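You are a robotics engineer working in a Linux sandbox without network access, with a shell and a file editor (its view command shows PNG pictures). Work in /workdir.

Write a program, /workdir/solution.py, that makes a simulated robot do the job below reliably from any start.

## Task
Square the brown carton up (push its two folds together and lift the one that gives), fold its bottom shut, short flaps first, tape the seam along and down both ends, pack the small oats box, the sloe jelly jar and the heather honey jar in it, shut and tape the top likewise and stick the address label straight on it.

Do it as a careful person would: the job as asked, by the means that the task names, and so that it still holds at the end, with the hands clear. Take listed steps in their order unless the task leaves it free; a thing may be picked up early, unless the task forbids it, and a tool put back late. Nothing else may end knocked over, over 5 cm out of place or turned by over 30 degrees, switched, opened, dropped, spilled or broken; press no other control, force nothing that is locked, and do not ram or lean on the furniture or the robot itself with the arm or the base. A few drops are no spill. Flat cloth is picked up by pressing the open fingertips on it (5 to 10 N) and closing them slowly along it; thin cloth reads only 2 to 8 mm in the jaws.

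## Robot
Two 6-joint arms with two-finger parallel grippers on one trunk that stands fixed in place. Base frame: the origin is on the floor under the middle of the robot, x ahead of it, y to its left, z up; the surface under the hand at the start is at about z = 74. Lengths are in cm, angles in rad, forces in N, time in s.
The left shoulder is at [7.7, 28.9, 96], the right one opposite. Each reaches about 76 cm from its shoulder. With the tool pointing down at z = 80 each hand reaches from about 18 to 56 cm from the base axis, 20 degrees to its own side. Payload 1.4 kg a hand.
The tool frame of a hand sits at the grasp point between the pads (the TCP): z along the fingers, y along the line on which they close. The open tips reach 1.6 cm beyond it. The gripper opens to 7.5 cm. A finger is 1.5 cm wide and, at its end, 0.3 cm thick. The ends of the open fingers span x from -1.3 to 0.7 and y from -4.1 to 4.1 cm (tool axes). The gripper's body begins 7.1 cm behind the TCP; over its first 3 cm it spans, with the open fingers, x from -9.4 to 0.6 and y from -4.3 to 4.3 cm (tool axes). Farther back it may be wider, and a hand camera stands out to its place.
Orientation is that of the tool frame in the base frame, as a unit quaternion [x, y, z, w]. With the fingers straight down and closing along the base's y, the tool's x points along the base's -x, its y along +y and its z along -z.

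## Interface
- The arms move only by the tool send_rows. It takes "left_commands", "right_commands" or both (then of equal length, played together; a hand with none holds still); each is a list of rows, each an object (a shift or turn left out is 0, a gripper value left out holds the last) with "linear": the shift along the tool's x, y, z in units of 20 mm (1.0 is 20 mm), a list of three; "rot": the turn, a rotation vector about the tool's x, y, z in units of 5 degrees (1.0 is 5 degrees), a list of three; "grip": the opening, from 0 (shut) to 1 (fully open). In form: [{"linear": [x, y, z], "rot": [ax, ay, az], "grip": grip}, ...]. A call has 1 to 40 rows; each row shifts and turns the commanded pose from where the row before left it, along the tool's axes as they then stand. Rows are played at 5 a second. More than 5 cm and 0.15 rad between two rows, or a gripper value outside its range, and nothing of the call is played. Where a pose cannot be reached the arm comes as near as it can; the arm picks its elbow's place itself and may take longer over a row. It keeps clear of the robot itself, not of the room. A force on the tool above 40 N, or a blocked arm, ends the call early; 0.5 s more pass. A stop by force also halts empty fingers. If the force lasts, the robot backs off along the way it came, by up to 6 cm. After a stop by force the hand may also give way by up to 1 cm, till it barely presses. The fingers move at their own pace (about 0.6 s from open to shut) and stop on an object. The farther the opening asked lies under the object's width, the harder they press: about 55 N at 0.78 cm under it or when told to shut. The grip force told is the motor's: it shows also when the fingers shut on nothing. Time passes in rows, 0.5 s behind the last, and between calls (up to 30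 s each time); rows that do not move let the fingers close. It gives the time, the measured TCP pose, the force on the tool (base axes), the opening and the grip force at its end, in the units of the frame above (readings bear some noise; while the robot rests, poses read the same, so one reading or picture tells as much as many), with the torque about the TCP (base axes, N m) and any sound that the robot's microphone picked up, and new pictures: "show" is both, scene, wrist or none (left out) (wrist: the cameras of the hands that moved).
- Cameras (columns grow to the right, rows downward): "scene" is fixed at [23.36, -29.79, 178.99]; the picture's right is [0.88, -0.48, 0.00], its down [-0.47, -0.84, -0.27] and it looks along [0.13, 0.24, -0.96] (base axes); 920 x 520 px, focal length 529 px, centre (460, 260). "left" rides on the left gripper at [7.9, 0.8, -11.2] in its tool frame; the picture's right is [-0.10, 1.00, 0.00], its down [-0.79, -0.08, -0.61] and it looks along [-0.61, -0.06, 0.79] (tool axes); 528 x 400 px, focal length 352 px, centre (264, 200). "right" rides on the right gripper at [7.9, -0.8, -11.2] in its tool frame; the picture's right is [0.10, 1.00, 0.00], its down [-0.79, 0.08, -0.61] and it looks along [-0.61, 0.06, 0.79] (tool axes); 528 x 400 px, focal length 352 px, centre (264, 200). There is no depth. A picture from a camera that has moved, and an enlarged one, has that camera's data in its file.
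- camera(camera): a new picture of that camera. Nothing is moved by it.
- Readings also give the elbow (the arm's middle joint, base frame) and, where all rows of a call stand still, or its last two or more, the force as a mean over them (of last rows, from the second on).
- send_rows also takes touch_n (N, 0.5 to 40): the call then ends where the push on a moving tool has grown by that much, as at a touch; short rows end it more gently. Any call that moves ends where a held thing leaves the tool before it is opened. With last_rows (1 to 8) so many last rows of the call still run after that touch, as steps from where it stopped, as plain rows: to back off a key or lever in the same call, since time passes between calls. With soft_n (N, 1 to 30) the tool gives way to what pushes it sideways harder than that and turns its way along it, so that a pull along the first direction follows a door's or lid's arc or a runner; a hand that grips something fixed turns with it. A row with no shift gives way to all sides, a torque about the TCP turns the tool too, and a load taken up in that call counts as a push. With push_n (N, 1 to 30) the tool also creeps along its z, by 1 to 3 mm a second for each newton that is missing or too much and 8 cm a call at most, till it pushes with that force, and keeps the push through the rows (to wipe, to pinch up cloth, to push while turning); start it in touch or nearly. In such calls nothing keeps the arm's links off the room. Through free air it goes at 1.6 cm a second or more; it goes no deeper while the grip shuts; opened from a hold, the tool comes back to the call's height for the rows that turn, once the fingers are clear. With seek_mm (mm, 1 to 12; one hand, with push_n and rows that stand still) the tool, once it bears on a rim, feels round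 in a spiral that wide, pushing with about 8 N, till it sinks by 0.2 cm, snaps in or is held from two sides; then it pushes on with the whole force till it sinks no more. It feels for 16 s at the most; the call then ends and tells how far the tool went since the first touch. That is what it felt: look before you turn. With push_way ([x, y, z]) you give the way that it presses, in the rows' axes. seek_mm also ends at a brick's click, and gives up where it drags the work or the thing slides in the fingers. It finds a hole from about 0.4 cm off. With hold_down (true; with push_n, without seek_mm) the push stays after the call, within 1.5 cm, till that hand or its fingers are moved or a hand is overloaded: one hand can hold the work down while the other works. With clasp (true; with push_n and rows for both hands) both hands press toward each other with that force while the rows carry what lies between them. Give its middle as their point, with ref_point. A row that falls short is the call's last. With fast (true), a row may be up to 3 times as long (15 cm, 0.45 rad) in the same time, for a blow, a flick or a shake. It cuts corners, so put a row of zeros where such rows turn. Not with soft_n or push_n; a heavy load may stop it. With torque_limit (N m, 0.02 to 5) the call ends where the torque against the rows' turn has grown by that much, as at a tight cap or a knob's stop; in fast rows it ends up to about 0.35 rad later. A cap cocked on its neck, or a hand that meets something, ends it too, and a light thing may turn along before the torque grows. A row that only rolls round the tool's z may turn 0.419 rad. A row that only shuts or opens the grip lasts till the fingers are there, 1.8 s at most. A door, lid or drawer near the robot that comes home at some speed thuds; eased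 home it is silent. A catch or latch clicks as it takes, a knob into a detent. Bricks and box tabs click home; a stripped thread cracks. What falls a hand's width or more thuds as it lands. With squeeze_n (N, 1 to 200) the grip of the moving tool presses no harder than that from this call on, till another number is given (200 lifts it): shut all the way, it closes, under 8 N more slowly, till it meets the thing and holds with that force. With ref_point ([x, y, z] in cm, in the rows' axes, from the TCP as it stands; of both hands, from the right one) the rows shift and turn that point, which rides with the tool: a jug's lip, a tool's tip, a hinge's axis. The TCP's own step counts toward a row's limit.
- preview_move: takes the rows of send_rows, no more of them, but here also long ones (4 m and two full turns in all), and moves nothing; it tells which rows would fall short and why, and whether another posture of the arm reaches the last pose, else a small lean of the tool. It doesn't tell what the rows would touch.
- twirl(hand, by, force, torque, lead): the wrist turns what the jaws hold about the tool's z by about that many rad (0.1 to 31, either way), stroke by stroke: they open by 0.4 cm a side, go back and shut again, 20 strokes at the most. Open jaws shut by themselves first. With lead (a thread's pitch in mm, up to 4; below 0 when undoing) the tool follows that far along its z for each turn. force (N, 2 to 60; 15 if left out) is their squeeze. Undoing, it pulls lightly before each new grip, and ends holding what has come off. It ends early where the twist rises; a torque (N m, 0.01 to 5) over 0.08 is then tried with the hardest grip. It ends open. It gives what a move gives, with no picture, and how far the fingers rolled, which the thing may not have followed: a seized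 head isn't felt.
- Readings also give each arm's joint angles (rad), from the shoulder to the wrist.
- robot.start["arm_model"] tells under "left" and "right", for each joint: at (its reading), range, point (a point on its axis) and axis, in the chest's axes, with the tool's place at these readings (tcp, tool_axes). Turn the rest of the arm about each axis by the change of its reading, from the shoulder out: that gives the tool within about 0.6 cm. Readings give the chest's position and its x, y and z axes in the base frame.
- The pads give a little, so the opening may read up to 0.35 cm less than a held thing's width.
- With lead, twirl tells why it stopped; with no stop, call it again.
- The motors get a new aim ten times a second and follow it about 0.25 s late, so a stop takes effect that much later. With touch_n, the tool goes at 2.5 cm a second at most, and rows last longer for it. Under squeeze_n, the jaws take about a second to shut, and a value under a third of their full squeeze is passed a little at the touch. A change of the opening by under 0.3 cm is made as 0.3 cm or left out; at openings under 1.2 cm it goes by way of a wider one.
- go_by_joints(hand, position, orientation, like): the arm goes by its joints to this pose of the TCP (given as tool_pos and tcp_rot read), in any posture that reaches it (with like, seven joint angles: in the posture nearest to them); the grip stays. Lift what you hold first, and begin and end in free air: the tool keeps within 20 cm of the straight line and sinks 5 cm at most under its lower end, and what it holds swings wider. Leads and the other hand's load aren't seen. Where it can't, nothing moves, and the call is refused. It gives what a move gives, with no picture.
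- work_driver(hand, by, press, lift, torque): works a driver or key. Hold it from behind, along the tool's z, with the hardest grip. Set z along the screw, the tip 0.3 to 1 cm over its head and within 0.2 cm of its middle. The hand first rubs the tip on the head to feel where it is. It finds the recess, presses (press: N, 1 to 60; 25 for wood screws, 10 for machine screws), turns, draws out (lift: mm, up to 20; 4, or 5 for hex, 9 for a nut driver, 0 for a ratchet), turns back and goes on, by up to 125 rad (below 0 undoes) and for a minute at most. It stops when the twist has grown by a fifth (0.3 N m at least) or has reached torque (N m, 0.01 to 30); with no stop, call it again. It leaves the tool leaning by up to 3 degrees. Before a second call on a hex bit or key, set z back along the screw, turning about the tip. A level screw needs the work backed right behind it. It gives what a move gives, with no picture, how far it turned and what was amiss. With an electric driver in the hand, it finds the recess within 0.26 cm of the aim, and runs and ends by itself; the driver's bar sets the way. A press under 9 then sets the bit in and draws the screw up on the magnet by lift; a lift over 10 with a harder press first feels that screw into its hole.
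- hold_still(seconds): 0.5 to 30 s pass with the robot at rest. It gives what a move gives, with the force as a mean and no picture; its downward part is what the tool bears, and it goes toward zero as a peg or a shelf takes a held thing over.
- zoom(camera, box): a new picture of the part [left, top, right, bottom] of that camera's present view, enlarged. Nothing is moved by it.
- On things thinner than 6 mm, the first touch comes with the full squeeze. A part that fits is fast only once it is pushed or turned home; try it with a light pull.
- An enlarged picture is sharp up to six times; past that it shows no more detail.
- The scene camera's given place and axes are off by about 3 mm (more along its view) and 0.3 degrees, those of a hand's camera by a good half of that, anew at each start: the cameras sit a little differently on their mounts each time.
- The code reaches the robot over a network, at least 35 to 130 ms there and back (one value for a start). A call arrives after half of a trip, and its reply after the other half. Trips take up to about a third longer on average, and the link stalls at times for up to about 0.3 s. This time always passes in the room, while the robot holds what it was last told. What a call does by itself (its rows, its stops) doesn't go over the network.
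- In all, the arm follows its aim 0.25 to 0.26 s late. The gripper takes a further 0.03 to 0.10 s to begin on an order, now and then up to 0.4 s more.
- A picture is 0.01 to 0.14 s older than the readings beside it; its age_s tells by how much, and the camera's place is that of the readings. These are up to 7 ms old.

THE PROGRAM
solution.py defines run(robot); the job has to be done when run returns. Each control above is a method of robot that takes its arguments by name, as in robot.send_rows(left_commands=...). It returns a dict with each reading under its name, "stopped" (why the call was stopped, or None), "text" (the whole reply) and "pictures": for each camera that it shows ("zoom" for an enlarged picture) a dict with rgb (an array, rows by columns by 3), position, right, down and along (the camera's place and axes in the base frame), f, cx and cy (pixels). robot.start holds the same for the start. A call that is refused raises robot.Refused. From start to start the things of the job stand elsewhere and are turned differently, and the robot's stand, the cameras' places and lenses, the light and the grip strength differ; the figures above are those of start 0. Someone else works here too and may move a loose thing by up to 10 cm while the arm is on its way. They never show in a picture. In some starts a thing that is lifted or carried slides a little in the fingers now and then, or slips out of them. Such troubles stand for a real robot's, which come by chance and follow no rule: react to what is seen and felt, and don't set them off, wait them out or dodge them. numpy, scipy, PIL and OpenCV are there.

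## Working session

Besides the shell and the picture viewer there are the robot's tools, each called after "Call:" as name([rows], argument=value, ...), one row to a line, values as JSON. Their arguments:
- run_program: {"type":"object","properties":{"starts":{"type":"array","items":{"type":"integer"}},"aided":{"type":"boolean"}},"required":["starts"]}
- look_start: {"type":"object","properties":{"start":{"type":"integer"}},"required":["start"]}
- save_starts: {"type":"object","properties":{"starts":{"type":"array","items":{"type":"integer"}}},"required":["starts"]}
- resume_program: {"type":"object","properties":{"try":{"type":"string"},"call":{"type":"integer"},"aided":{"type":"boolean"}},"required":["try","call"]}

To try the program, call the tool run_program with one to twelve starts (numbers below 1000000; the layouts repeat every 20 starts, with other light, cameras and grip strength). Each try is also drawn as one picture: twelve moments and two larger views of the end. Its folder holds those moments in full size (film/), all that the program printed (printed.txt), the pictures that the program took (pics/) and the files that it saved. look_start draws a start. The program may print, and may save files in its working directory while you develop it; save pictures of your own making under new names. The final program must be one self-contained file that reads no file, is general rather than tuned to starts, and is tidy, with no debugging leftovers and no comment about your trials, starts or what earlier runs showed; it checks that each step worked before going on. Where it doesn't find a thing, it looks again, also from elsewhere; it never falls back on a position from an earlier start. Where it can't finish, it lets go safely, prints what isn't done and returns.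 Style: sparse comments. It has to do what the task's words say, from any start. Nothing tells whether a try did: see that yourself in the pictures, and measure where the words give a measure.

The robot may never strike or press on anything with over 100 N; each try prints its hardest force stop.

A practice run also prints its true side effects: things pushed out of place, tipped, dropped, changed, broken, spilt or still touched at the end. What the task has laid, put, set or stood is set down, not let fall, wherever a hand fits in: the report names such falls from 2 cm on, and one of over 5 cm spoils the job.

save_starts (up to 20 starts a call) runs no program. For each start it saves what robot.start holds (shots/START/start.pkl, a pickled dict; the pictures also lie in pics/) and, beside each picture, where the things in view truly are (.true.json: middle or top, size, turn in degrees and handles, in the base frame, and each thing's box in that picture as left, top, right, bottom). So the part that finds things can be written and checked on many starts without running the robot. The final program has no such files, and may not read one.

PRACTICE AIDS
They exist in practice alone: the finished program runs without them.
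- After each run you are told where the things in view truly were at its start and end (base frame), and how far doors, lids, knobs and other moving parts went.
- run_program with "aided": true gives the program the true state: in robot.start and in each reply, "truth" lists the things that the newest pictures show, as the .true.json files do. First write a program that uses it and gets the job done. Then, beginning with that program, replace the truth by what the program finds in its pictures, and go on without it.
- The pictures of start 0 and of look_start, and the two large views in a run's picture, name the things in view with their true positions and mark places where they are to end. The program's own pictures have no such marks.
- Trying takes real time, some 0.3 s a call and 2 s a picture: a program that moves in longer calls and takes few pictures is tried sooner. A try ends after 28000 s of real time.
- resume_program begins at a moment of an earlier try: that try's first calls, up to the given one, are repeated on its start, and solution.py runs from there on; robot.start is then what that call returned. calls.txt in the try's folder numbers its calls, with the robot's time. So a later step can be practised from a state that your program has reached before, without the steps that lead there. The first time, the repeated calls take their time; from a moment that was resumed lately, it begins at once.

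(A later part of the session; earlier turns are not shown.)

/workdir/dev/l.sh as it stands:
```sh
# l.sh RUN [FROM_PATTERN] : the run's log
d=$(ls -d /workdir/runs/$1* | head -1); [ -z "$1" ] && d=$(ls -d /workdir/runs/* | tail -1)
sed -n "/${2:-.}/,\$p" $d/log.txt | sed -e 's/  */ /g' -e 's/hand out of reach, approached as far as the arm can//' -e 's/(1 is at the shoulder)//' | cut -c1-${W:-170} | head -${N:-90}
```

```bash
cd /workdir/dev; cat see.py s_look.py
```

```text
# ---------------------------------------------------------------- seeing

def ramp(value, low, high):
    return np.clip((value - low) / (high - low), 0, 1)


def pixels(pic, step=1):
    v, u = np.mgrid[0:pic["rgb"].shape[0]:step, 0:pic["rgb"].shape[1]:step]
    return np.stack([u, v], -1) + 0.5


def table_top(pic):
    """Log colours of the pixels where the table must be."""
    uv = pixels(pic, 3)
    x, y, _ = np.moveaxis(on_level(pic, uv, TABLE), -1, 0)
    log = np.log(cv2.blur(pic["rgb"].astype(np.float32), (5, 5))[::3, ::3] + 1)
    return log[(x > 30) & (x < 78) & (y > -70) & (y < 35) & (ray(pic, uv)[..., 2] < 0) & (log[..., 1] > 4.1) & (log[..., 1] < 5.3)]


def table_colour(pics):
    log = np.vstack([table_top(pic) for pic in pics])
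    warm = log[:, 0] - log[:, 2]
    return np.median(log[warm < np.percentile(warm, 20) + 0.1], 0)


def corners(frame, size):
    return apply(frame, vec(*itertools.product((-0.5, 0.5), repeat=3)) * size)


class View:
    """A picture with its colours measured against the table's, and how far each pixel sees before the robot hides it."""

    def __init__(self, pic, grey, hiding):
        self.pic, self.eye = pic, pic["position"]
        top = table_top(pic) - grey
        plain = top[np.ptp(top, axis=1) < 0.1, 1]
        grey = grey + (np.median(plain) if len(plain) > 1500 else 0)
        log = np.log(cv2.GaussianBlur(pic["rgb"].astype(np.float32), (0, 0), 0.8) / np.exp(grey).astype(np.float32) + 0.05)
        light, red, yellow = log[..., 1], log[..., 0] - log[..., 1], log[..., 1] - log[..., 2]
        self.light, self.warm, self.brown = light, red + yellow, ramp(red + yellow, 0.12, 0.55)
        self.scarlet = ramp(red - 0.6 * yellow, 0.3, 0.7)
        self.gold = ramp(yellow - 1.5 * red, 0.05, 0.3) * ramp(light, -0.1, 0.15) * ramp(yellow, 0.15, 0.35)
        self.white = ramp(light, 0.2, 0.45) * ramp(red + yellow, 0.4, 0.2)
        seam = np.ones((2 * max(2, round(pic["f"] / 300)) + 1,) * 2, np.uint8)
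        self.packet = cv2.morphologyEx(np.maximum(self.white, ramp(-red - yellow, 0.35, 0.7)), cv2.MORPH_CLOSE, seam)
        self.rim = np.maximum(self.white, self.brown)
        self.cover = np.full(light.shape, 999, np.float32)
        depths = (hiding[:, :3] - self.eye) @ pic["along"]
        for (*centre, r), depth in sorted(zip(hiding.tolist(), depths), key=lambda ball: -ball[1]):
            if depth > r + 1:
                wide = pic["f"] * r * np.linalg.norm(centre - self.eye) / depth ** 2
                cv2.circle(self.cover, project(pic, centre).astype(int).tolist(), int(wide + 1), float(depth - r), -1)

    def hide(self, parts, grow=1.0, ahead=3):
        for frame, size in parts:
            points = corners(frame, size + 2 * grow)
            depth = ((points - self.eye) @ self.pic["along"]).min()
            if depth > 2:
                mask = cv2.fillConvexPoly(np.zeros(self.cover.shape, np.uint8), cv2.convexHull(project(self.pic, points).astype(np.int32)), 1)
                self.cover[(mask > 0) & (self.cover > depth - ahead)] = depth - ahead

    def read(self, layer, uv):
        return map_coordinates(getattr(self, layer), [uv[..., 1] - 0.5, uv[..., 0] - 0.5], order=1, mode="nearest")

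    def clear(self, uv, depth, border=3):
        """Whether these pixels are in the picture and show what lies at that depth."""
        within = np.clip(uv, border, vec(*self.cover.shape[::-1]) - border)
        return (within == uv).all(-1) & (depth > 4) & (self.cover[within[..., 1].astype(int), within[..., 0].astype(int)] > depth)

    def cast(self, uv, frames, sizes):
        """Depth of the first box behind each pixel, and which it is (-1: none)."""
        d = ray(self.pic, uv) @ frames[:, :3, :3] + 1e-9
        o = np.einsum("nj,njk->nk", self.eye - frames[:, :3, 3], frames[:, :3, :3])[:, None]
        middle, half = -o / d, sizes[:, None] / 2 / np.abs(d)
        near, far = (middle - half).max(-1), (middle + half).min(-1)
        depth = np.where((near < far) & (near > 0), near, np.inf)
        return depth.min(0), np.where(np.isfinite(depth.min(0)), depth.argmin(0), -1)

    def outline(self, frames, sizes):
        """Places on the boxes' common outline: box, place on it, pixel, outward normal and pixels to a cm."""
        box, local, way = [], [], []
        for i, size in enumerate(sizes):
            for k in np.flatnonzero(size > 1):
                for signs in itertools.product((-0.5, 0.5), repeat=2):
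                    for s in (np.arange(n := int(size[k] / 1.2)) + 0.5) / n - 0.5:
                        box.append(i), local.append((*signs[:k], s, *signs[k:]) * size), way.append(frames[i, :3, k])
        box, local = np.array(box), np.array(local)
        p = placed(frames[box], local)
        depth = np.maximum((p - self.eye) @ self.pic["along"], 1)
        uv, scale = project(self.pic, p), self.pic["f"] / depth
        normal = (project(self.pic, p + 0.1 * np.array(way)) - uv) @ vec((0, 1), (-1, 0))
        length = np.linalg.norm(normal, axis=1)
        normal /= length[:, None] + 1e-9
        empty = lambda cm, keep: self.cast((uv + cm * scale[:, None] * normal)[keep], frames, sizes)[1] < 0
        keep = np.flatnonzero((length > 0.03 * scale) & self.clear(uv, depth))
        one, other = empty(0.03, keep), empty(-0.03, keep)
        normal[keep[other]] *= -1
        keep = keep[one != other]
        keep = keep[empty(0.6, keep)]
        keep = keep[~empty(-0.5, keep)]
        return box[keep], local[keep], uv[keep], normal[keep], scale[keep]

    def steps(self, layer, uv, normal, scale, reach):
        """How far out, in cm, the layer steps down best, and by how much."""
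        cm = np.linspace(-reach - 0.5, reach + 0.5, 61)
        along = uv[:, None] + (scale[:, None] * cm)[..., None] * normal[:, None]
        n = max(2, round(0.45 / (cm[1] - cm[0])))
        taper = np.arange(n, 0, -1) / (n * (n + 1) / 2)
        fall = correlate1d(self.read(layer, along), np.r_[taper[::-1], 0, -taper], axis=1, mode="nearest")
        best = (fall - 0.3 * (cm / (reach + 0.5)) ** 2).argmax(1).clip(1, 59)
        a, b, c = (fall[np.arange(len(uv)), best + k] for k in (-1, 0, 1))
        return cm[best] + (cm[1] - cm[0]) * np.clip((c - a) / (2 * np.maximum(2 * b - a - c, 1e-3)), -1, 1), b


def placed(frames, local):
    return np.einsum("nij,nj->ni", frames[:, :3, :3], local) + frames[:, :3, 3]


def boxes(parts):
    return tuple(np.array(column) for column in zip(*parts))


def fit(views, shape, start, spread, layer, reaches=(3, 2, 1.2, 0.7, 0.4), expected=None, warp=None):
    """Moves the boxes that shape(x) gives onto the outlines in the views; warp(x, view) is what a view has amiss.
    Gives x, how uncertain it is and the share of the outline that was met."""
    x, expected, prior = np.array(start, float), start if expected is None else expected, np.diag(1 / np.square(spread))
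    for reach in reaches:
        xs = np.vstack([x, x + 1e-3 * np.eye(len(x))])
        shapes = [boxes(shape(one)) for one in xs]
        J, miss, strength = [], [], []
        for view in views:
            frames, *nudged = [warp(one, view) @ F if warp else F for one, (F, _) in zip(xs, shapes)]
            box, local, uv, normal, scale = view.outline(frames, shapes[0][1])
            off, fall = view.steps(layer, uv, normal, scale, reach)
            J.append(np.column_stack([((project(view.pic, placed(F[box], local)) - uv) * normal).sum(1) / scale / 1e-3 for F in nudged]))
            miss.append(off), strength.append(ramp(fall, 0.15, 0.5))
        J, miss, strength = np.vstack(J), np.concatenate(miss), np.concatenate(strength)
        step = np.zeros(len(x))
        for width in reach * vec(1, 0.6, 0.4, 0.3):
            weight = strength / (1 + ((miss - J @ step) / width) ** 2) ** 2 / (0.25 + reach / 3) ** 2
            doubt = np.linalg.inv(J.T @ (weight[:, None] * J) + prior)
            step = doubt @ (J.T @ (weight * miss) + prior @ (expected - x))
        x += step
    return x, np.sqrt(np.diag(doubt)), (strength * (np.abs(miss - J @ step) < 0.25)).sum() / (len(miss) + 3)


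def chart(views, layer, xs, ys, z):
    """The layer as seen from above at this height, and where it is known."""
    points = np.stack([*np.meshgrid(xs, ys, indexing="ij"), np.full((len(xs), len(ys)), z)], -1)
    total, weight = np.zeros((2, len(xs), len(ys)))
    for view in views:
        uv, depth = np.nan_to_num(project(view.pic, points)), (points - view.eye) @ view.pic["along"]
        trust = view.clear(uv, depth) * np.minimum(view.pic["f"] / np.maximum(depth, 1), 10) * (view.eye[2] - z) / np.linalg.norm(points - view.eye, axis=-1)
        total, weight = total + trust * view.read(layer, uv), weight + trust
    return (total / (weight + 1e-6)).astype(np.float32), (weight > 0).astype(np.float32)


def footprint(parts, yaw, cell, n):
    mask = np.zeros((2 * n + 1,) * 2, np.uint8)
    for part in parts:
        drawn = (corners(*part) @ turn(Z, yaw).T)[:, 1::-1] / cell + n
        cv2.fillConvexPoly(mask, cv2.convexHull(np.round(16 * drawn).astype(np.int32)), 1, shift=4)
    return mask


def search(views, layer, parts, area, yaws, blind=()):
    """By how much the level parts stand out from what is round them (but for `blind`), at their best places and turns."""
    points = np.vstack([corners(*part) for part in parts])
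    radius = np.linalg.norm(points[:, :2], axis=1).max()
    cell, ring = (0.5, 1.5) if radius < 18 else (1.0, 2.0)
    n = int((radius + ring) / cell) + 1
    xs, ys = (np.arange(low - n * cell, high + n * cell, cell) for low, high in area)
    seen, known = chart(views, layer, xs, ys, TABLE + points[:, 2].mean())
    mean = lambda mask, least: np.divide(*(np.maximum(cv2.filter2D(a, -1, mask / mask.sum()), b) for a, b in ((seen, 0), (known, least))))
    scores = []
    for yaw in np.radians(yaws):
        inside = footprint(parts, yaw, cell, n)
        away = cv2.distanceTransform(1 - inside, cv2.DIST_L2, 3) * cell
        scores.append((mean(inside, 0.7) - mean((away > cell) & (away <= cell + ring) & (footprint(blind, yaw, cell, n) == 0), 0.3))[n:-n, n:-n])
    score, turns = np.max(scores, 0), np.argmax(scores, 0)
    for _ in range(3):
        i, j = np.unravel_index(score.argmax(), score.shape)
        yield score[i, j], vec(xs[n + i], ys[n + j], rad(yaws[turns[i, j]]))
        score[max(0, i - n // 2):i + n // 2, max(0, j - n // 2):j + n // 2] = -1


def disc(centre, across, height):
    return [(pose(centre, turn(Z, rad(a))), vec(across, 0.27 * across, height)) for a in range(0, 180, 30)]


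def on_table(x):
    return pose((x[0], x[1], TABLE), turn(Z, x[2]))


def lay(x, parts):
    return [(on_table(x) @ frame, size) for frame, size in parts]


def slab(centre, size):
    return [(pose(centre), vec(*size))]


def table_edge(views, axis, outward):
    """Where the table's pale rim begins along these places on an axis, or None."""
    spans = [np.arange(36, 70, 1.0), np.arange(-65, 30, 1.0)]
    spans[axis] = outward
    seen, known = (np.moveaxis(a, axis, 0) for a in chart(views, "rim", *spans, TABLE))
    both = known[4:] * known[:-4]
    share = ((seen[4:] - seen[:-4]).clip(0) * both).sum(1) / np.maximum(both.sum(1), 15)
    return spans[axis][4 + np.argmax(share > 0.3)] if share.max() > 0.3 else None


# The layer that shows a thing, its parts in that layer, the turns to try, and the room that it takes.
SHEET = pose(R=turn(Y, rad(20))) @ pose((0, 0, 14.1))
HANDLE = slab((0.6, 0.2, 2.9), (12.4, 2.4, 2.4))
JAR = slab((0, 0, 3.1), (5.2, 5.2, 6.2))
LOOKS = {
    "leaflet": ("white", slab((3, 0, 0), (6, 42, 0.1)), range(-40, 41, 5), [(SHEET @ pose(X), vec(2, 42, 28.2))] + slab((12, 0, 5), (14, 42, 10))),
    "label": ("white", slab((0, 0, 7.5), (11.4, 7.6, 0.02)), range(-90, 90, 6),
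              slab((2.6, 0, 3.7), (11.8, 12, 7.4)) + slab((0, 0, 7.5), (11.4, 7.6, 0.2))),
    "gun": ("scarlet", HANDLE + disc((13, 2.8, 5.5), 7.4, 0.1), range(0, 360, 6),
            HANDLE + disc((13, 2.8, 2.9), 10.7, 5.8) + slab((20, -2, 2.9), (9, 6, 5.8))),
    "flat": ("brown", slab((7.5, 0, 0.45), (37.2, 25.0, 0.9)), range(-150, -29, 4), []),
    "sloe": ("scarlet", disc((0, 0, 5.7), 4.6, 1.0), [0], JAR),
    "honey": ("gold", disc((0, 0, 5.7), 4.6, 1.0), [0], JAR),
    "oats": ("packet", slab((0, 0, 1.8), (9, 5, 3.6)), range(0, 180, 10), slab((0, 0, 1.8), (9, 5, 3.6))),
}
AREAS = {"leaflet": ((45, 90), (-70, 30)), "flat": ((16, 84), (-82, 42)), "gun": ((16, 72), (-82, 0)),
         **dict.fromkeys(("label", "sloe", "honey", "oats"), ((16, 77), (-25, 46)))}


def spot(views, name, area=None, least=0.1):
    """Place and turn of a thing on the table, or None."""
    layer, parts, yaws, _ = LOOKS[name]
    outline, blind = ([(SHEET, vec(0.1, 42, 28.2))], slab((14, 0, 0), (20, 60, 1))) if name == "leaflet" else (parts, ())
    best = least, None
    spot.all = []  #D
    for score, x in search(views, layer, parts, area or AREAS[name], yaws, blind):
        for start in (x, x + math.pi / 2 * Z) if name == "oats" else (x,):
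            if score > max(0.35, best[0]):
                x, doubt, share = fit(views, lambda x: lay(x, outline), start, (2, 2, 0.2 if len(yaws) > 1 else 1e-3), layer, (2, 2, 1.2, 0.7, 0.4))
                spot.all.append((round(score * share, 2), x))  #D
                if score * share > best[0] and (doubt < (0.5, 0.5, 0.11)).all():
                    best = score * share, x
    spot.last = best[0]  #D
    return best[1]


# ---------------------------------------------------------------- looking about

UNSEEN = [block(pose((55, -20, TABLE)), (80, 150, 20)), block(pose((75, -20, TABLE)), (50, 150, 56))]
HOME = vec(0.56, 0.3, 1.5, 1.31, 1.56, 0.56)
SKEW_SPREAD = np.r_[np.radians([0.7, 1, 1.3, 2, 1.2, 4]), 0.6, 0.6, 0.5]


def carried(pic, T):
    return {**pic, "position": apply(T, pic["position"]), **{key: T[:3, :3] @ pic[key] for key in ("right", "down", "along")}}


def skewed(hand, p):
    """Joint offsets p[:6], with the foot moved so that the tool at home is off by p[6:]."""
    moved = chain(hand, HOME, np.r_[p[:6], 0, 0, 0])[0] - chain(hand, HOME, AS_READ)[0]
    return np.r_[p[:6], p[6:] - moved[:3, 3]]


def vantages(hand, target, distances, slopes):
    """Poses, with their joint readings, that have the target in the free part of the hand's picture."""
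    eye, camera = mount(hand)
    for slope, around, roll in itertools.product(np.radians(slopes), *[np.radians(np.arange(0, 360, 20))] * 2):
        back = heading(around) * math.cos(slope) + Z * math.sin(slope)
        R = axes(-back, x=heading(roll)) @ turn(X, -0.27) @ camera.T
        for distance in distances:
            T = tip(target + distance * back, R, eye)
            q, room = solve(hand, T)
            if room > 0.12 and q[0] > -1.2:
                yield T, q


def hidden(eye, points, cloud):
    """The share of the points that the balls hide from this eye."""
    rays, centres = points - eye, cloud[:, :3] - eye
    along = rays @ centres.T / np.linalg.norm(rays, axis=1)[:, None]
    return ((centres ** 2).sum(1) - along ** 2 < (cloud[:, 3] + 1.5) ** 2).any(1).mean()


def varied(carton, x):
    rise = SHORT * (math.sin(x[3]) - math.sin(carton.angle)) * carton.b[2]
    return Carton(pose(carton.o + vec(x[0], x[1], rise), turn(Z, x[2]) @ carton.T[:3, :3]), x[3], zip(HINGE, x[4:]), carton.lower)


def track(views, guess, loose=2.0, shear=0.03, bend=0.15):
    """The carton as the views show it, the share of its outline that was met and its doubt in cm."""
    start = vec(0, 0, 0, guess.angle, *guess.flaps.values())
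    x, doubt, share = fit(views, lambda x: varied(guess, x).panels().values(), start, [loose, loose, loose / 15, shear] + [bend] * 4, "brown",
                          (1.5 * loose, loose, 1.2, 0.7, 0.4))
    return varied(guess, x), share, max(doubt[:4] * (1, 1, 11, 7))


def hunt(views, guess, count=4):
    """The places and turns on the table at which the most of this carton would be brown in the views."""
    points = np.unique((guess.cloud()[:, :3] - guess.o).round(), axis=0)[::2]
    places, found = guess.o + vec(*itertools.product(*[np.arange(-24, 25, 2)] * 2, [0])), []
    for k in np.radians(np.arange(-84, 91, 12)):
        p, score = places[:, None] + points @ turn(Z, k).T, 0
        for view in views:
            uv = np.nan_to_num(project(view.pic, p))
            score += (view.clear(uv, (p - view.eye) @ view.pic["along"]) * (view.read("brown", uv) - 0.6)).mean(1)
        found.append((score.max(), guess.but(pose(places[score.argmax()], turn(Z, k) @ guess.T[:3, :3]))))
    return [carton for _, carton in sorted(found, key=lambda f: -f[0])[:count]]


class Seer(Mover):
    def __init__(self, robot):
        super().__init__(robot)
        self.grey, self.places, self.rim, self.maybe, self.missed, self.slack = {}, {}, [], [], [], 0.03
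        self.scene = robot.start["pictures"]["scene"]

    def view(self, camera, box=None, pic=None):
        pic = pic or self.picture(camera, box)
        if camera not in self.grey:
            self.grey[camera] = table_colour([pic, self.robot.start["pictures"][camera]])
        grown = lambda cloud, by: cloud + vec(0, 0, 0, by)
        hiding = np.vstack([grown(self.cloud(h)[:2 * len(FINGER)], 0.35) if h == camera else grown(self.cloud(h), 1.3) for h in SIDE])
        if camera in SIDE:
            pic = carried(pic, self.at(camera) @ inv(self.reading(camera)))
        view = View(pic, self.grey[camera], hiding)
        view.hide([BODY])
        view.hide(self.rim, 0, 99)
        view.hand = camera if camera in SIDE else None
        if view.hand:
            view.tool, view.q = self.at(camera), solve(camera, self.at(camera))[0]
            view.cover[300:] = 0
        return view

    def views_of(self, target, span, hands=SIDE):
        """An enlarged scene picture round the target, and one of each hand that has it before its camera."""
        views, size = [], vec(*self.scene["rgb"].shape[1::-1])
        middle = project(self.scene, target)
        half = size / size[1] * min(size[1], self.scene["f"] * span / ((target - self.scene["position"]) @ self.scene["along"])) / 2
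        if (np.abs(middle - size / 2) < size / 2 + 10).all():
            middle = np.clip(middle, half, size - half)
            views.append(self.view("scene", [*(middle - half), *(middle + half)]))
        for hand in hands:
            eye, camera = mount(hand)
            x, y, z = camera.T @ (apply(inv(self.at(hand)), target) - eye)
            if 8 < z < 60 and abs(x) < 0.75 * z + span / 8 and abs(y + 0.15 * z) < 0.42 * z + span / 8:
                views.append(self.view(hand))
        return views

    def vantage(self, hand, target, distances, price, other, slopes=(85, 70, 55, 42)):
        blocks = self.around() + (self.carton.blocks() if self.carton else [])
        variants = [(price(T, q), T) for T, q in vantages(hand, target, distances, slopes)]
        for _, T in sorted(variants, key=lambda v: v[0]):
            if margin(hand, T, blocks, self.width(hand), self.load[hand], other=other + vec(0, 0, 0, 3)) > 3:
                return T
        return self.at(hand)

    def watch(self, targets, distances, shown, hands=SIDE):
        """Takes the hands to where each sees its target and hides little of the `shown` points from the scene camera."""
        at = {h: self.at(h) for h in SIDE}
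        for h in hands:
            here = solve(h, at[h])[0]
            price = lambda T, q: 4 * hidden(self.scene["position"], shown, balls(h, T)) + 0.25 * np.linalg.norm(q - here) - SIDE[h] * (T[1, 3] - targets[h][1]) / 60
            at[h] = self.vantage(h, targets[h], distances, price, self.cloud(OTHER[h], at[OTHER[h]]))
        self.travel(**{h: at[h] for h in hands})

    def park(self, *hands, facing=None, clear=np.zeros((0, 4))):
        """Takes idle hands out of the way, to where they watch the carton, if need be from a given side."""
        carton, at = self.carton, {h: self.at(h) for h in SIDE}
        shown, work = carton.cloud()[::3, :3], np.array([[*carton.o[:2], TABLE + 20, 17]])
        for h in hands or SIDE:
            here = solve(h, at[h])[0]
            price = lambda T, q: (5 * hidden(self.scene["position"], shown, balls(h, T)) + 0.2 * np.linalg.norm(q - here) + 0.4 * abs(q[4] - 1.57)
                                  + max(0, 26 - SIDE[h] * (T[1, 3] - carton.o[1])) / 8 + max(0, 6 - between(balls(h, T), work)) / 2
                                  + (0 if facing is None else 8 * max(0, 0.7 - unit(apply(T, mount(h)[0]) - carton.o) @ facing)))
            at[h] = self.vantage(h, carton.o, (36, 44, 52), price, np.vstack([self.cloud(OTHER[h], at[OTHER[h]]), clear]), (62, 48, 35, 24))
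        self.travel(**{h: at[h] for h in hands or SIDE})

    def glance(self, *guesses, loose=2.0, **spreads):
        """The likeliest of these guesses at the carton, as seen from where the hands are; None if that is unclear."""
        guesses = guesses or [self.carton]
        self.views = self.views_of(guesses[0].o, 50)
        spreads = {"shear": self.slack, **spreads}
        found = [track(self.views, guess, loose, **spreads) for guess in guesses] if self.views else [(None, 0, 9)]
        carton, share, doubt = max(found, key=lambda f: f[1])
        self.report(carton, [f[1] for f in found], doubt)  #D
        return carton if share > 0.4 and doubt < 0.3 else None

    def look(self, *guesses, hands=SIDE, **spreads):
        """Finds the carton again, if need be from elsewhere and far from where it should be."""
        guesses = guesses or self.maybe or [self.carton]
        if guesses is self.maybe:
            spreads["loose"] = 3.0
        found = self.glance(*guesses, **spreads)
        self.carton = found or guesses[0]
        if not found and hands:
            self.park(*hands)
            found = self.glance(*guesses, **spreads)
        if not found:
            views = [self.view(camera) for camera in ("scene", *SIDE)]
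            starts = [start for guess in guesses for start in hunt(views, guess)]
            carton, share, doubt = max((track(views, start, **{**spreads, "loose": 3.0}) for start in starts), key=lambda f: f[1])
            print('   wide search', share, doubt)  #D
            found = self.glance(carton, **spreads) or (carton if share > 0.35 else None)
        if not found:
            raise Amiss("the carton is not where or as it should be")
        self.carton, self.maybe = found, []
        return found

    def approach(self, left=None, right=None, **how):
        """Travels to the carton, and makes sure that it still lies as it did."""
        self.travel(left, right, **how)
        before = self.carton
        seen = self.glance(loose=1.0, bend=0.05)
        if not seen and self.views and track(self.views, before, 0.3)[1] < 0.2:
            raise Amiss("the carton has been moved")
        if seen:
            self.carton = before.but(seen.T, seen.angle)
            if np.abs(self.carton.cloud() - before.cloud()).max() > 2.2:
                raise Amiss("the carton has been moved")

    def find(self, name, hand, near=None):
        """Looks for a thing where it was, and then everywhere. The hand's own camera has the last word."""
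        layer, parts = LOOKS[name][:2]
        near = self.places[name] if near is None else near
        target = vec(*near[:2], TABLE + 4)
        for k in range(4):
            if k:
                self.watch({hand: target}, (20 + 8 * k,), target[None], [hand])
            views = self.views_of(target, 40, [hand]) if k < 2 else [self.view(camera) for camera in ("scene", *SIDE)]
            for view in views:
                view.hide([part for other, x in self.places.items() if other != name for part in lay(x, LOOKS[other][3])], 0)
                view.hide([part for part in self.carton.panels().values() if part[0][2, 3] > TABLE + 3], 0)
            x = spot(views, name, [(c - 14, c + 14) for c in near[:2]] if k < 2 else None) if views else None
            if x is not None:
                for own in [v for v in views if v.hand == hand and k == 0 and name != "label"]:
                    finer, doubt, share = fit([own], lambda x: lay(x, parts), x, (1, 1, 0.1), layer, (1.2, 0.7, 0.4))
                    x = finer if share > 0.4 else x
                self.report_thing(name, x, k)  #D
                return self.note(name, x)
        raise Failed(f"the {name} was not found again")

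    def note(self, name, x):
        self.places[name] = x
        self.things[name] = [block(frame, size, 2.4 if LOOKS[name][3] is JAR else 0) for frame, size in lay(x, LOOKS[name][3])]

    def calibrate(self, views, flat):
        """Looks at the flat carton from many postures, to learn how far the arms lie off their readings."""
        target, used = apply(on_table(flat), 7.5 * X), {h: [] for h in SIDE}
        for _ in range(5):
            at = {h: self.at(h) for h in SIDE}
            for h in SIDE:
                price = lambda T, q: 0.3 * np.linalg.norm(q - HOME) - min((np.linalg.norm((q - p) * (1.5, 1.5, 1.5, 1, 1, 0.6)) for p in used[h]), default=0)
                at[h] = self.vantage(h, target, (28, 36, 44), price, self.cloud(OTHER[h], at[OTHER[h]]))
                used[h].append(solve(h, at[h])[0])
            self.travel(**at)
            views += [self.view(h) for h in SIDE]
        self.watch({h: target for h in SIDE}, (40, 48), np.array([frame[:3, 3] for frame, _ in lying(flat, flat[2], 0).panels().values()]))
        views += self.views_of(target, 55)
        skew = lambda x, h: skewed(h, x[3:12] if h == "left" else x[12:])
        warp = lambda x, v: v.tool @ inv(chain(v.hand, v.q, skew(x, v.hand))[0]) if v.hand else np.eye(4)
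        x, doubt, share = fit(views, lambda x: lay(x, LOOKS["flat"][1]), np.r_[flat, np.zeros(18)], np.r_[1, 1, 0.1, SKEW_SPREAD, SKEW_SPREAD],
                              "brown", (6, 4, 3, 2, 1.2, 0.7, 0.4), warp=warp)
        print('   calibrated', share, np.degrees(x[3:9]).round(1), x[9:12], np.degrees(x[12:18]).round(1), x[18:])  #D
        for view in views:
            view.pic = carried(view.pic, inv(warp(x, view)))
            view.eye = view.pic["position"]
        aims = {h: as_read(h, self.aim[h]) for h in SIDE}
        SKEW.update({h: skew(x, h) for h in SIDE})
        self.aim = {h: as_true(h, aims[h]) for h in SIDE}
        return x[:3]

    def survey(self):
        self.things["unseen"] = UNSEEN
        table = vec(*itertools.product(range(25, 70, 8), range(-65, 30, 8), [TABLE]))
        rounds = [{"left": vec(x, left, TABLE), "right": vec(x, right, TABLE)} for x, left, right in ((42, 15, -60), (58, 5, -35), (30, 20, -55), (55, 25, -65))]
        views, flat = [], None
        for targets in rounds:
            self.watch(targets, (40, 48), table)
            views += [self.view(camera) for camera in ("scene", *SIDE)]
            flat = spot([v for v in views if not v.hand], "flat")
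            if flat is not None:
                break
        else:
            raise Failed("the flat carton was not found")
        flat = self.calibrate(views, flat)
        self.carton, fresh = lying(flat, flat[2], rad(2)), views
        for targets in rounds[1:] + [None]:
            for view in fresh:
                view.hide(lay(flat, LOOKS["flat"][1]) + [part for name, x in self.places.items() for part in lay(x, LOOKS[name][3])], 0.3)
            for name in ("leaflet", "label", "gun", *GOODS):
                x = None if name in self.places else spot(views, name, least=0.27 if targets and name in GOODS else 0.1)
                if x is not None:
                    self.note(name, x)
                    for view in views:
                        view.hide(lay(x, LOOKS[name][3]), 0.3)
            missing = [name for name in ("leaflet", "label", "gun", *GOODS) if name not in self.places]
            if not missing or not targets:
                break
            self.watch(targets, (32, 40), table)
            fresh = [self.view(camera) for camera in ("scene", *SIDE)]
            views = views + fresh
        if set(missing) - {"leaflet"}:
            raise Failed("not found: " + ", ".join(missing))
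        self.things["unseen"] = UNSEEN[1:] if missing else []
        near, left = table_edge(views, 0, np.arange(44, 11, -0.5)), table_edge(views, 1, np.arange(22, 60, 0.5))
        self.edge = near - 1.5 if near else 16.0
        self.rim = [(pose((self.edge + 0.7, y, TABLE - 2)), vec(3, 10, 4)) for y in range(-65, 40, 10)] if near else []
        self.end = left or max(self.places[name][1] for name in GOODS) + 3
```

Call:
run_program(starts=[120,124], aided=true)

```text
start 120: the program ran to its end; ended at 567 s after 407 calls; force stops 0; side effects: none; picture: runs/145_start120/film.png
truly, at the start (base frame, cm): brown carton middle [39.6, -16.6, 74.2], turned -102.0 degrees; small oats box middle [27.4, 16.5, 75.8], turned 49.0 degrees; brown carton inside top [35.2, -15.6, 81.8], turned -102.0 degrees; sloe jelly jar middle [29.7, 4.3, 77.1], turned 36.0 degrees; heather honey jar middle [37.1, 23.5, 77.1], turned -93.0 degrees; address label middle [51.0, 15.4, 81.5], turned -59.0 degrees; brown carton left bottom flap middle [32.0, -11.3, 74.8], turned to 0.0 degrees (shut 90.0, open 0.0); brown carton front bottom flap middle [30.9, -14.6, 74.2], turned to 0.0 degrees (shut 90.0, open 0.0); brown carton left wall middle [40.3, -13.1, 74.8], turned to 2.0 degrees (shut 90.0, open 0.0); brown carton back bottom flap middle [27.7, -29.3, 75.1], turned to 0.0 degrees (shut 90.0, open 0.0); brown carton left top flap middle [48.6, -15.0, 74.8], turned to 0.0 degrees (shut 90.0, open 0.0); brown carton back wall middle [36.3, -31.2, 75.1], turned to 178.0 degrees (shut 90.0, open 0.0); brown carton front top flap middle [48.2, -18.5, 74.2], turned to 0.0 degrees (shut 90.0, open 0.0); brown carton back top flap middle [45.0, -33.1,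 75.1], turned to 0.0 degrees (shut 90.0, open 0.0); label feeder middle [53.2, 16.7, 77.7], turned -59.0 degrees
truly, at the end (base frame, cm): brown carton middle [37.7, -12.4, 86.6], turned -88.0 degrees; small oats box middle [27.4, 16.5, 75.8], turned 49.0 degrees; brown carton inside top [45.3, -12.2, 91.1], turned -88.0 degrees; sloe jelly jar middle [28.9, 29.8, 77.1], turned 81.0 degrees; heather honey jar middle [37.1, 23.5, 77.1], turned -93.0 degrees; address label middle [51.0, 15.4, 81.5], turned -59.0 degrees; brown carton right bottom flap middle [45.8, -19.8, 91.3], turned to 89.7 degrees (shut 90.0, open 0.0); brown carton right wall middle [45.8, -23.7, 86.6], turned to 87.4 degrees (shut 90.0, open 0.0); brown carton front bottom flap middle [40.7, -12.3, 94.0], turned to 53.3 degrees (shut 90.0, open 0.0); brown carton right top flap middle [45.7, -23.7, 78.2], turned to 0.0 degrees (shut 90.0, open 0.0); brown carton left bottom flap middle [44.9, -5.1, 91.3], turned to 90.1 degrees (shut 90.0, open 0.0); brown carton back bottom flap middle [50.5, -12.6, 94.6], turned to 41.5 degrees (shut 90.0, open 0.0); brown carton left wall middle [44.9, -1.3, 86.6], turned to 87.4 degrees (shut 90.0, open 0.0); brown carton front top flap middle [37.8, -12.4, 77.8], turned to 1.4 degrees (shut 90.0, open 0.0); brown carton back wall middle [53.0, -12.5, 86.6], turned to 92.6 degrees (shut 90.0, open 0.0); red tape gun middle [45.9, -58.0, 76.9], turned 18.0 degrees
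truly, parts that move: brown carton left bottom flap turns from 90 (shut) to 0 (open) degrees: 0 at the start, -1.2 to 163.2 on the way, 90.1 at the end; brown carton front bottom flap turns from 90 (shut) to 0 (open) degrees: 0 at the start, -1.8 to 90.5 on the way, 53.3 at the end; brown carton left wall turns from 90 (shut) to 0 (open) degrees: 2 at the start, 2 to 135 on the way, 87.4 at the end; brown carton back bottom flap turns from 90 (shut) to 0 (open) degrees: 0 at the start, -8.6 to 80.9 on the way, 41.5 at the end; brown carton left top flap turns from 90 (shut) to 0 (open) degrees: 0 at the start, -0.3 to 1.9 on the way, -0.3 at the end; brown carton back wall turns from 90 (shut) to 0 (open) degrees: 178 at the start, 45 to 178 on the way, 92.6 at the end; brown carton front top flap turns from 90 (shut) to 0 (open) degrees: 0 at the start, -2.5 to 13.3 on the way, 1.4 at the end; brown carton back top flap turns from 90 (shut) to 0 (open) degrees: 0 at the start, -3.4 to 7.7 on the way, 1.7 at the end
FAILED 6 fold and tape the bottom's long flaps it did not work

start 124: the program ran to its end; ended at 539 s after 427 calls; force stops 0; side effects: none; picture: runs/145_start124/film.png
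truly, at the start (base frame, cm): brown carton middle [38.0, -22.9, 74.2], turned -79.0 degrees; small oats box middle [22.5, 12.3, 75.8], turned -65.0 degrees; brown carton inside top [33.6, -23.7, 81.8], turned -79.0 degrees; sloe jelly jar middle [34.3, 1.7, 77.1], turned 156.0 degrees; heather honey jar middle [20.8, -5.6, 77.1], turned -68.0 degrees; address label middle [48.3, 9.3, 81.5], turned -104.0 degrees; brown carton left bottom flap middle [29.0, -21.0, 74.8], turned to 0.0 degrees (shut 90.0, open 0.0); brown carton front bottom flap middle [29.3, -24.5, 74.2], turned to 0.0 degrees (shut 90.0, open 0.0); brown carton left wall middle [37.3, -19.4, 74.8], turned to 2.0 degrees (shut 90.0, open 0.0); label feeder middle [50.8, 8.7, 77.7], turned -104.0 degrees; brown carton left top flap middle [45.7, -17.8, 74.8], turned to 0.0 degrees (shut 90.0, open 0.0); brown carton front top flap middle [46.7, -21.2, 74.2], turned to 0.0 degrees (shut 90.0, open 0.0); brown carton back bottom flap middle [32.1, -39.3, 75.1], turned to 0.0 degrees (shut 90.0, open 0.0); brown carton back wall middle [40.8, -37.6, 75.1], turned to 178.0 degrees (shut 90.0, open 0.0); brown carton right bottom flap middle [33.1, -42.6, 74.4], turned to -0.0 degrees (shut 90.0, open 0.0); brown carton right wall middle [41.5, -41.1, 74.4], turned to 2.0 degrees (shut 90.0, open 0.0)
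truly, at the end (base frame, cm): brown carton middle [45.6, -11.2, 86.6], turned 104.0 degrees; small oats box middle [42.3, 22.6, 75.8], turned 20.0 degrees; brown carton inside top [38.2, -13.1, 91.1], turned 104.0 degrees; address label middle [48.3, 9.3, 81.5], turned -104.0 degrees; brown carton right bottom flap middle [36.4, -5.9, 91.3], turned to 90.5 degrees (shut 90.0, open 0.0); brown carton right wall middle [35.5, -2.2, 86.6], turned to 89.7 degrees (shut 90.0, open 0.0); brown carton back bottom flap middle [34.4, -14.0, 91.7], turned to 90.3 degrees (shut 90.0, open 0.0); red tape gun middle [46.6, -62.3, 76.7], turned 30.0 degrees; brown carton front bottom flap middle [41.9, -12.2, 91.7], turned to 90.3 degrees (shut 90.0, open 0.0); brown carton back wall middle [30.7, -14.9, 86.6], turned to 90.3 degrees (shut 90.0, open 0.0); brown carton left bottom flap middle [40.0, -20.2, 91.3], turned to 90.6 degrees (shut 90.0, open 0.0); brown carton left wall middle [40.9, -23.9, 86.6], turned to 89.7 degrees (shut 90.0, open 0.0); brown carton back top flap middle [30.8, -14.9, 77.8], turned to 0.9 degrees (shut 90.0, open 0.0); label feeder middle [50.8, 8.7, 77.7], turned -104.0 degrees
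truly, parts that move: brown carton left bottom flap turns from 90 (shut) to 0 (open) degrees: 0 at the start, -1 to 169.8 on the way, 90.6 at the end; brown carton front bottom flap turns from 90 (shut) to 0 (open) degrees: 0 at the start, -21 to 90.4 on the way, 90.3 at the end; brown carton left wall turns from 90 (shut) to 0 (open) degrees: 2 at the start, 2 to 135 on the way, 89.7 at the end; brown carton left top flap turns from 90 (shut) to 0 (open) degrees: 0 at the start, -0.9 to 1.1 on the way, -0.8 at the end; brown carton front top flap turns from 90 (shut) to 0 (open) degrees: 0 at the start, 0 to 6.2 on the way, 0.9 at the end; brown carton back bottom flap turns from 90 (shut) to 0 (open) degrees: 0 at the start, -12.7 to 90.4 on the way, 90.3 at the end; brown carton back wall turns from 90 (shut) to 0 (open) degrees: 178 at the start, 45 to 178 on the way, 90.3 at the end; brown carton right bottom flap turns from 90 (shut) to 0 (open) degrees: -0 at the start, -1.3 to 172 on the way, 90.5 at the end
FAILED 8 tape the bottom down its other end the gun was not found again
```

```bash
cd /workdir/dev; N=110 W=190 ./l.sh 145_start120 "^-- ck 6"
```

```text
-- ck 6 call 160 real 251
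== shut_long () t214
 back 2.0
 front 2.0
 plough 22 -0.3 0.4 [0.3 0. ] 0.0
 plough 42 -1.4 0.9 [0.5 0. ] 0.0
 plough 58 -0.6 -0.1 [0.7 0.1] 0.0
 plough 74 -1.5 0.3 [0.7 0.1] 0.0
 plough 90 -0.4 0.7 [0.7 0.1] 0.0
 plough 91 -0.4 -0.4 [0.4 0. ] 0.0
 hook 30 0.9 [-0.9 0. -0.3] [-0.3 -0.1] 0.0
 hook 50 0.7 [-0.8 0. -0.1] [-0.5 -0.1] 0.0
 hook 48 0.1 [-0.6 0.2 0.6] [-1.3 -0.2] 0.0
 hook 61 -2.2 [1.6 0.8 1.5] [-1.1 -0.2] 0.0
 hook 74 -2.9 [3.4 1.3 1.5] [-0.1 0. ] 0.0
 hook 86 -1.1 [2.5 1. 0.6] [-0.1 -0.1] 0.0
 hook 91 -0.6 [2.8 1.2 0.2] [ 0. -0.] 0.0
 AMISS the back flap does not go down
== shut_long () t256
 look#80 slr [0.61 0.62 0.52 0.63 0.63 0.54 0.64 0.64 0.57] d0.10 o[ 40. -12.7 86.6] yaw-78 th87 err[-0.4 -0.3] 0 th2 flaps 53 35 90 90 / 91 38 92 97
 back 2.0
 front 2.0
 plough 22 -3.0 -0.6 [-0.4 -0.1] 0.0
 plough 42 -3.4 -0.5 [-0.8 -0.2] 0.0
 plough 58 -2.9 -0.6 [-0.8 -0.2] 0.0
 plough 74 -2.5 -1.0 [-0.7 -0.2] 0.0
 plough 90 -0.7 -1.0 [-0.5 -0.2] 0.0
 plough 91 -0.5 -2.2 [-0.4 -0.3] 0.0
 hook 30 -0.1 [ 0.1 0.3 -0. ] [-0. 0.] 0.0
 hook 50 -0.1 [0.1 0.2 0. ] [ 0. -0.] 0.0
 hook 48 -2.2 [1.4 0.7 1.5] [-0.3 -0.1] 0.0
 hook 61 -3.1 [2.6 1. 1.8] [-0.3 -0.1] 0.0
 hook 74 -2.4 [2.5 1.1 1.4] [-0.3 -0.1] 0.0
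 hook 86 -1.1 [2.2 1. 0.6] [-0. -0.1] 0.0
 hook 91 -0.6 [2.4 1.1 0.3] [ 0.4 -0. ] 0.0
 AMISS the back flap does not go down
== shut_long () t290
 look#83 slr [0.59 0.57 0.5 0.68 0.66 0.61 0.64 0.66 0.59] d0.10 o[ 41.3 -12.6 86.6] yaw-81 th88 err[-0.5 0. ] 0 th-0 flaps 53 38 90 90 / 57 38 87 93
 back 2.0
 front 2.0
 plough 22 -2.9 -0.7 [-0.5 -0.1] 0.0
 plough 42 -3.4 -0.4 [-0.6 -0.1] 0.0
 plough 58 -2.8 -0.8 [-0.6 -0.1] 0.0
 plough 74 -2.6 -0.7 [-0.6 -0.1] 0.0
 plough 90 -0.7 -0.6 [-0.4 -0.1] 0.0
 plough 91 -0.5 -1.8 [-0.3 -0.1] 0.0
 hook 30 0.3 [-0.3 0.2 -0.2] [-0.1 0. ] 0.0
 hook 50 0.3 [-0.3 0.2 -0.1] [-0. 0.] 0.0
 hook 48 -3.1 [2.3 0.7 2. ] [-0.3 -0.1] 0.0
 hook 61 -4.0 [3.6 1. 2.2] [-0.3 -0.1] 0.0
 hook 74 -2.4 [2.6 1. 1.4] [-0.3 -0.1] 0.0
 hook 86 -0.9 [1.9 0.8 0.5] [-0.4 -0.1] 0.0
 hook 91 -0.4 [2.3 0.9 0.1] [-0.3 -0.1] 0.0
 AMISS the back flap does not go down
== shut_long () t324
 look#86 slr [0.59 0.58 0.45 0.67 0.68 0.55 0.65 0.66 0.53] d0.10 o[ 41.8 -12.5 86.6] yaw-82 th88 err[-0.4 0. ] 0 th-1 flaps 53 39 90 90 / 56 40 86 92
 back 2.0
 front 2.0
 plough 22 -2.9 -0.9 [-0.5 -0.1] 0.0
 plough 42 -3.2 -0.6 [-0.7 -0.1] 0.0
 plough 58 -2.7 -0.8 [-0.7 -0.1] 0.0
 plough 74 -2.6 -0.9 [-0.7 -0.1] 0.0
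 plough 90 -0.7 -0.8 [-0.5 -0.1] 0.0
 plough 91 -0.6 -2.0 [-0.4 -0.1] 0.0
 hook 30 0.1 [-0.1 0.2 -0.2] [-0. -0.] 0.0
 hook 50 0.1 [-0.1 0.3 -0.1] [ 0. -0.] 0.0
 hook 48 -3.0 [2.3 0.6 1.9] [-0.2 -0.1] 0.0
 hook 61 -4.0 [3.6 1. 2.2] [-0.2 -0.1] 0.0
 hook 74 -2.4 [2.6 0.9 1.4] [-0.3 -0.1] 0.0
 hook 86 -0.9 [2.1 0.8 0.5] [-0.3 -0.1] 0.0
 hook 91 -0.4 [2.4 0.9 0.1] [-0.3 -0.1] 0.0
 AMISS the back flap does not go down
== shut_long () t357
 look#89 slr [0.65 0.65 0.53 0.74 0.74 0.6 0.67 0.66 0.53] d0.11 o[ 42.2 -12.5 86.6] yaw-84 th88 err[-0.4 0.1] 0 th-1 flaps 53 40 90 90 / 53 41 84 91
 back 2.0
 front 2.0
 plough 22 -2.7 -0.7 [-0.3 -0. ] 0.0
 plough 42 -3.4 -0.7 [-0.6 -0.1] 0.0
 plough 58 -2.7 -0.9 [-0.6 -0.1] 0.0
 plough 74 -2.4 -0.8 [-0.5 -0.1] 0.0
 plough 90 -0.7 -0.8 [-0.3 -0.1] 0.0
 plough 91 -0.6 -2.0 [-0.2 -0.2] 0.0
 hook 30 0.1 [-0. 0.2 -0.2] [-0.1 0. ] 0.0
 hook 50 0.1 [-0. 0.2 -0.1] [-0. 0.] 0.0
 hook 48 -3.1 [2.3 0.7 2. ] [-0.2 -0. ] 0.0
 hook 61 -3.9 [3.4 0.9 2.2] [-0.3 -0.1] 0.0
 hook 74 -2.3 [2.5 0.9 1.4] [-0.3 -0.1] 0.0
 hook 86 -1.1 [1.9 0.9 0.8] [-0.1 -0. ] 0.0
 hook 91 -0.6 [2.2 0.9 0.4] [ 0.3 -0. ] 0.0
 AMISS the back flap does not go down
== shut_long () t391
 look#92 slr [0.67 0.67 0.55 0.74 0.74 0.59 0.68 0.68 0.56] d0.11 o[ 43.2 -12.3 86.6] yaw-86 th87 err[-0.4 0. ] 0 th-1 flaps 53 40 90 91 / 54 41 84 92
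 back 2.0
 front 2.0
 plough 22 -2.8 -0.6 [-0.3 0. ] 0.0
 plough 42 -3.2 -0.6 [-0.5 -0. ] 0.0
 plough 58 -2.8 -0.9 [-0.6 -0. ] 0.0
 plough 74 -2.5 -0.9 [-0.6 -0.1] 0.0
 plough 90 -0.7 -0.8 [-0.4 -0.1] 0.0
 plough 91 -0.6 -2.0 [-0.3 -0.2] 0.0
 hook 30 0.2 [-0.1 0.2 -0.3] [-0. 0.] 0.0
 hook 50 0.1 [-0. 0.2 -0.2] [-0. 0.] 0.0
 hook 48 -3.1 [2.2 0.6 2.1] [-0.2 -0. ] 0.0
 hook 61 -3.8 [3.4 0.8 2.2] [-0.2 -0. ] 0.0
 hook 74 -2.4 [2.6 0.8 1.4] [-0.3 -0. ] 0.0
 hook 86 -0.9 [1.9 0.7 0.5] [-0.3 -0. ] 0.0
 hook 91 -0.5 [2.2 0.8 0.3] [ 0. -0.] 0.0
 AMISS the back flap does not go down
== shut_long () t426
 look#95 slr [0.61 0.61 0.48 0.74 0.75 0.63 0.67 0.67 0.54] d0.10 o[ 44.3 -12.2 86.6] yaw-89 th87 err[-0.4 0.1] 0 th-1 flaps 53 41 90 90 / 54 42 84 92
```

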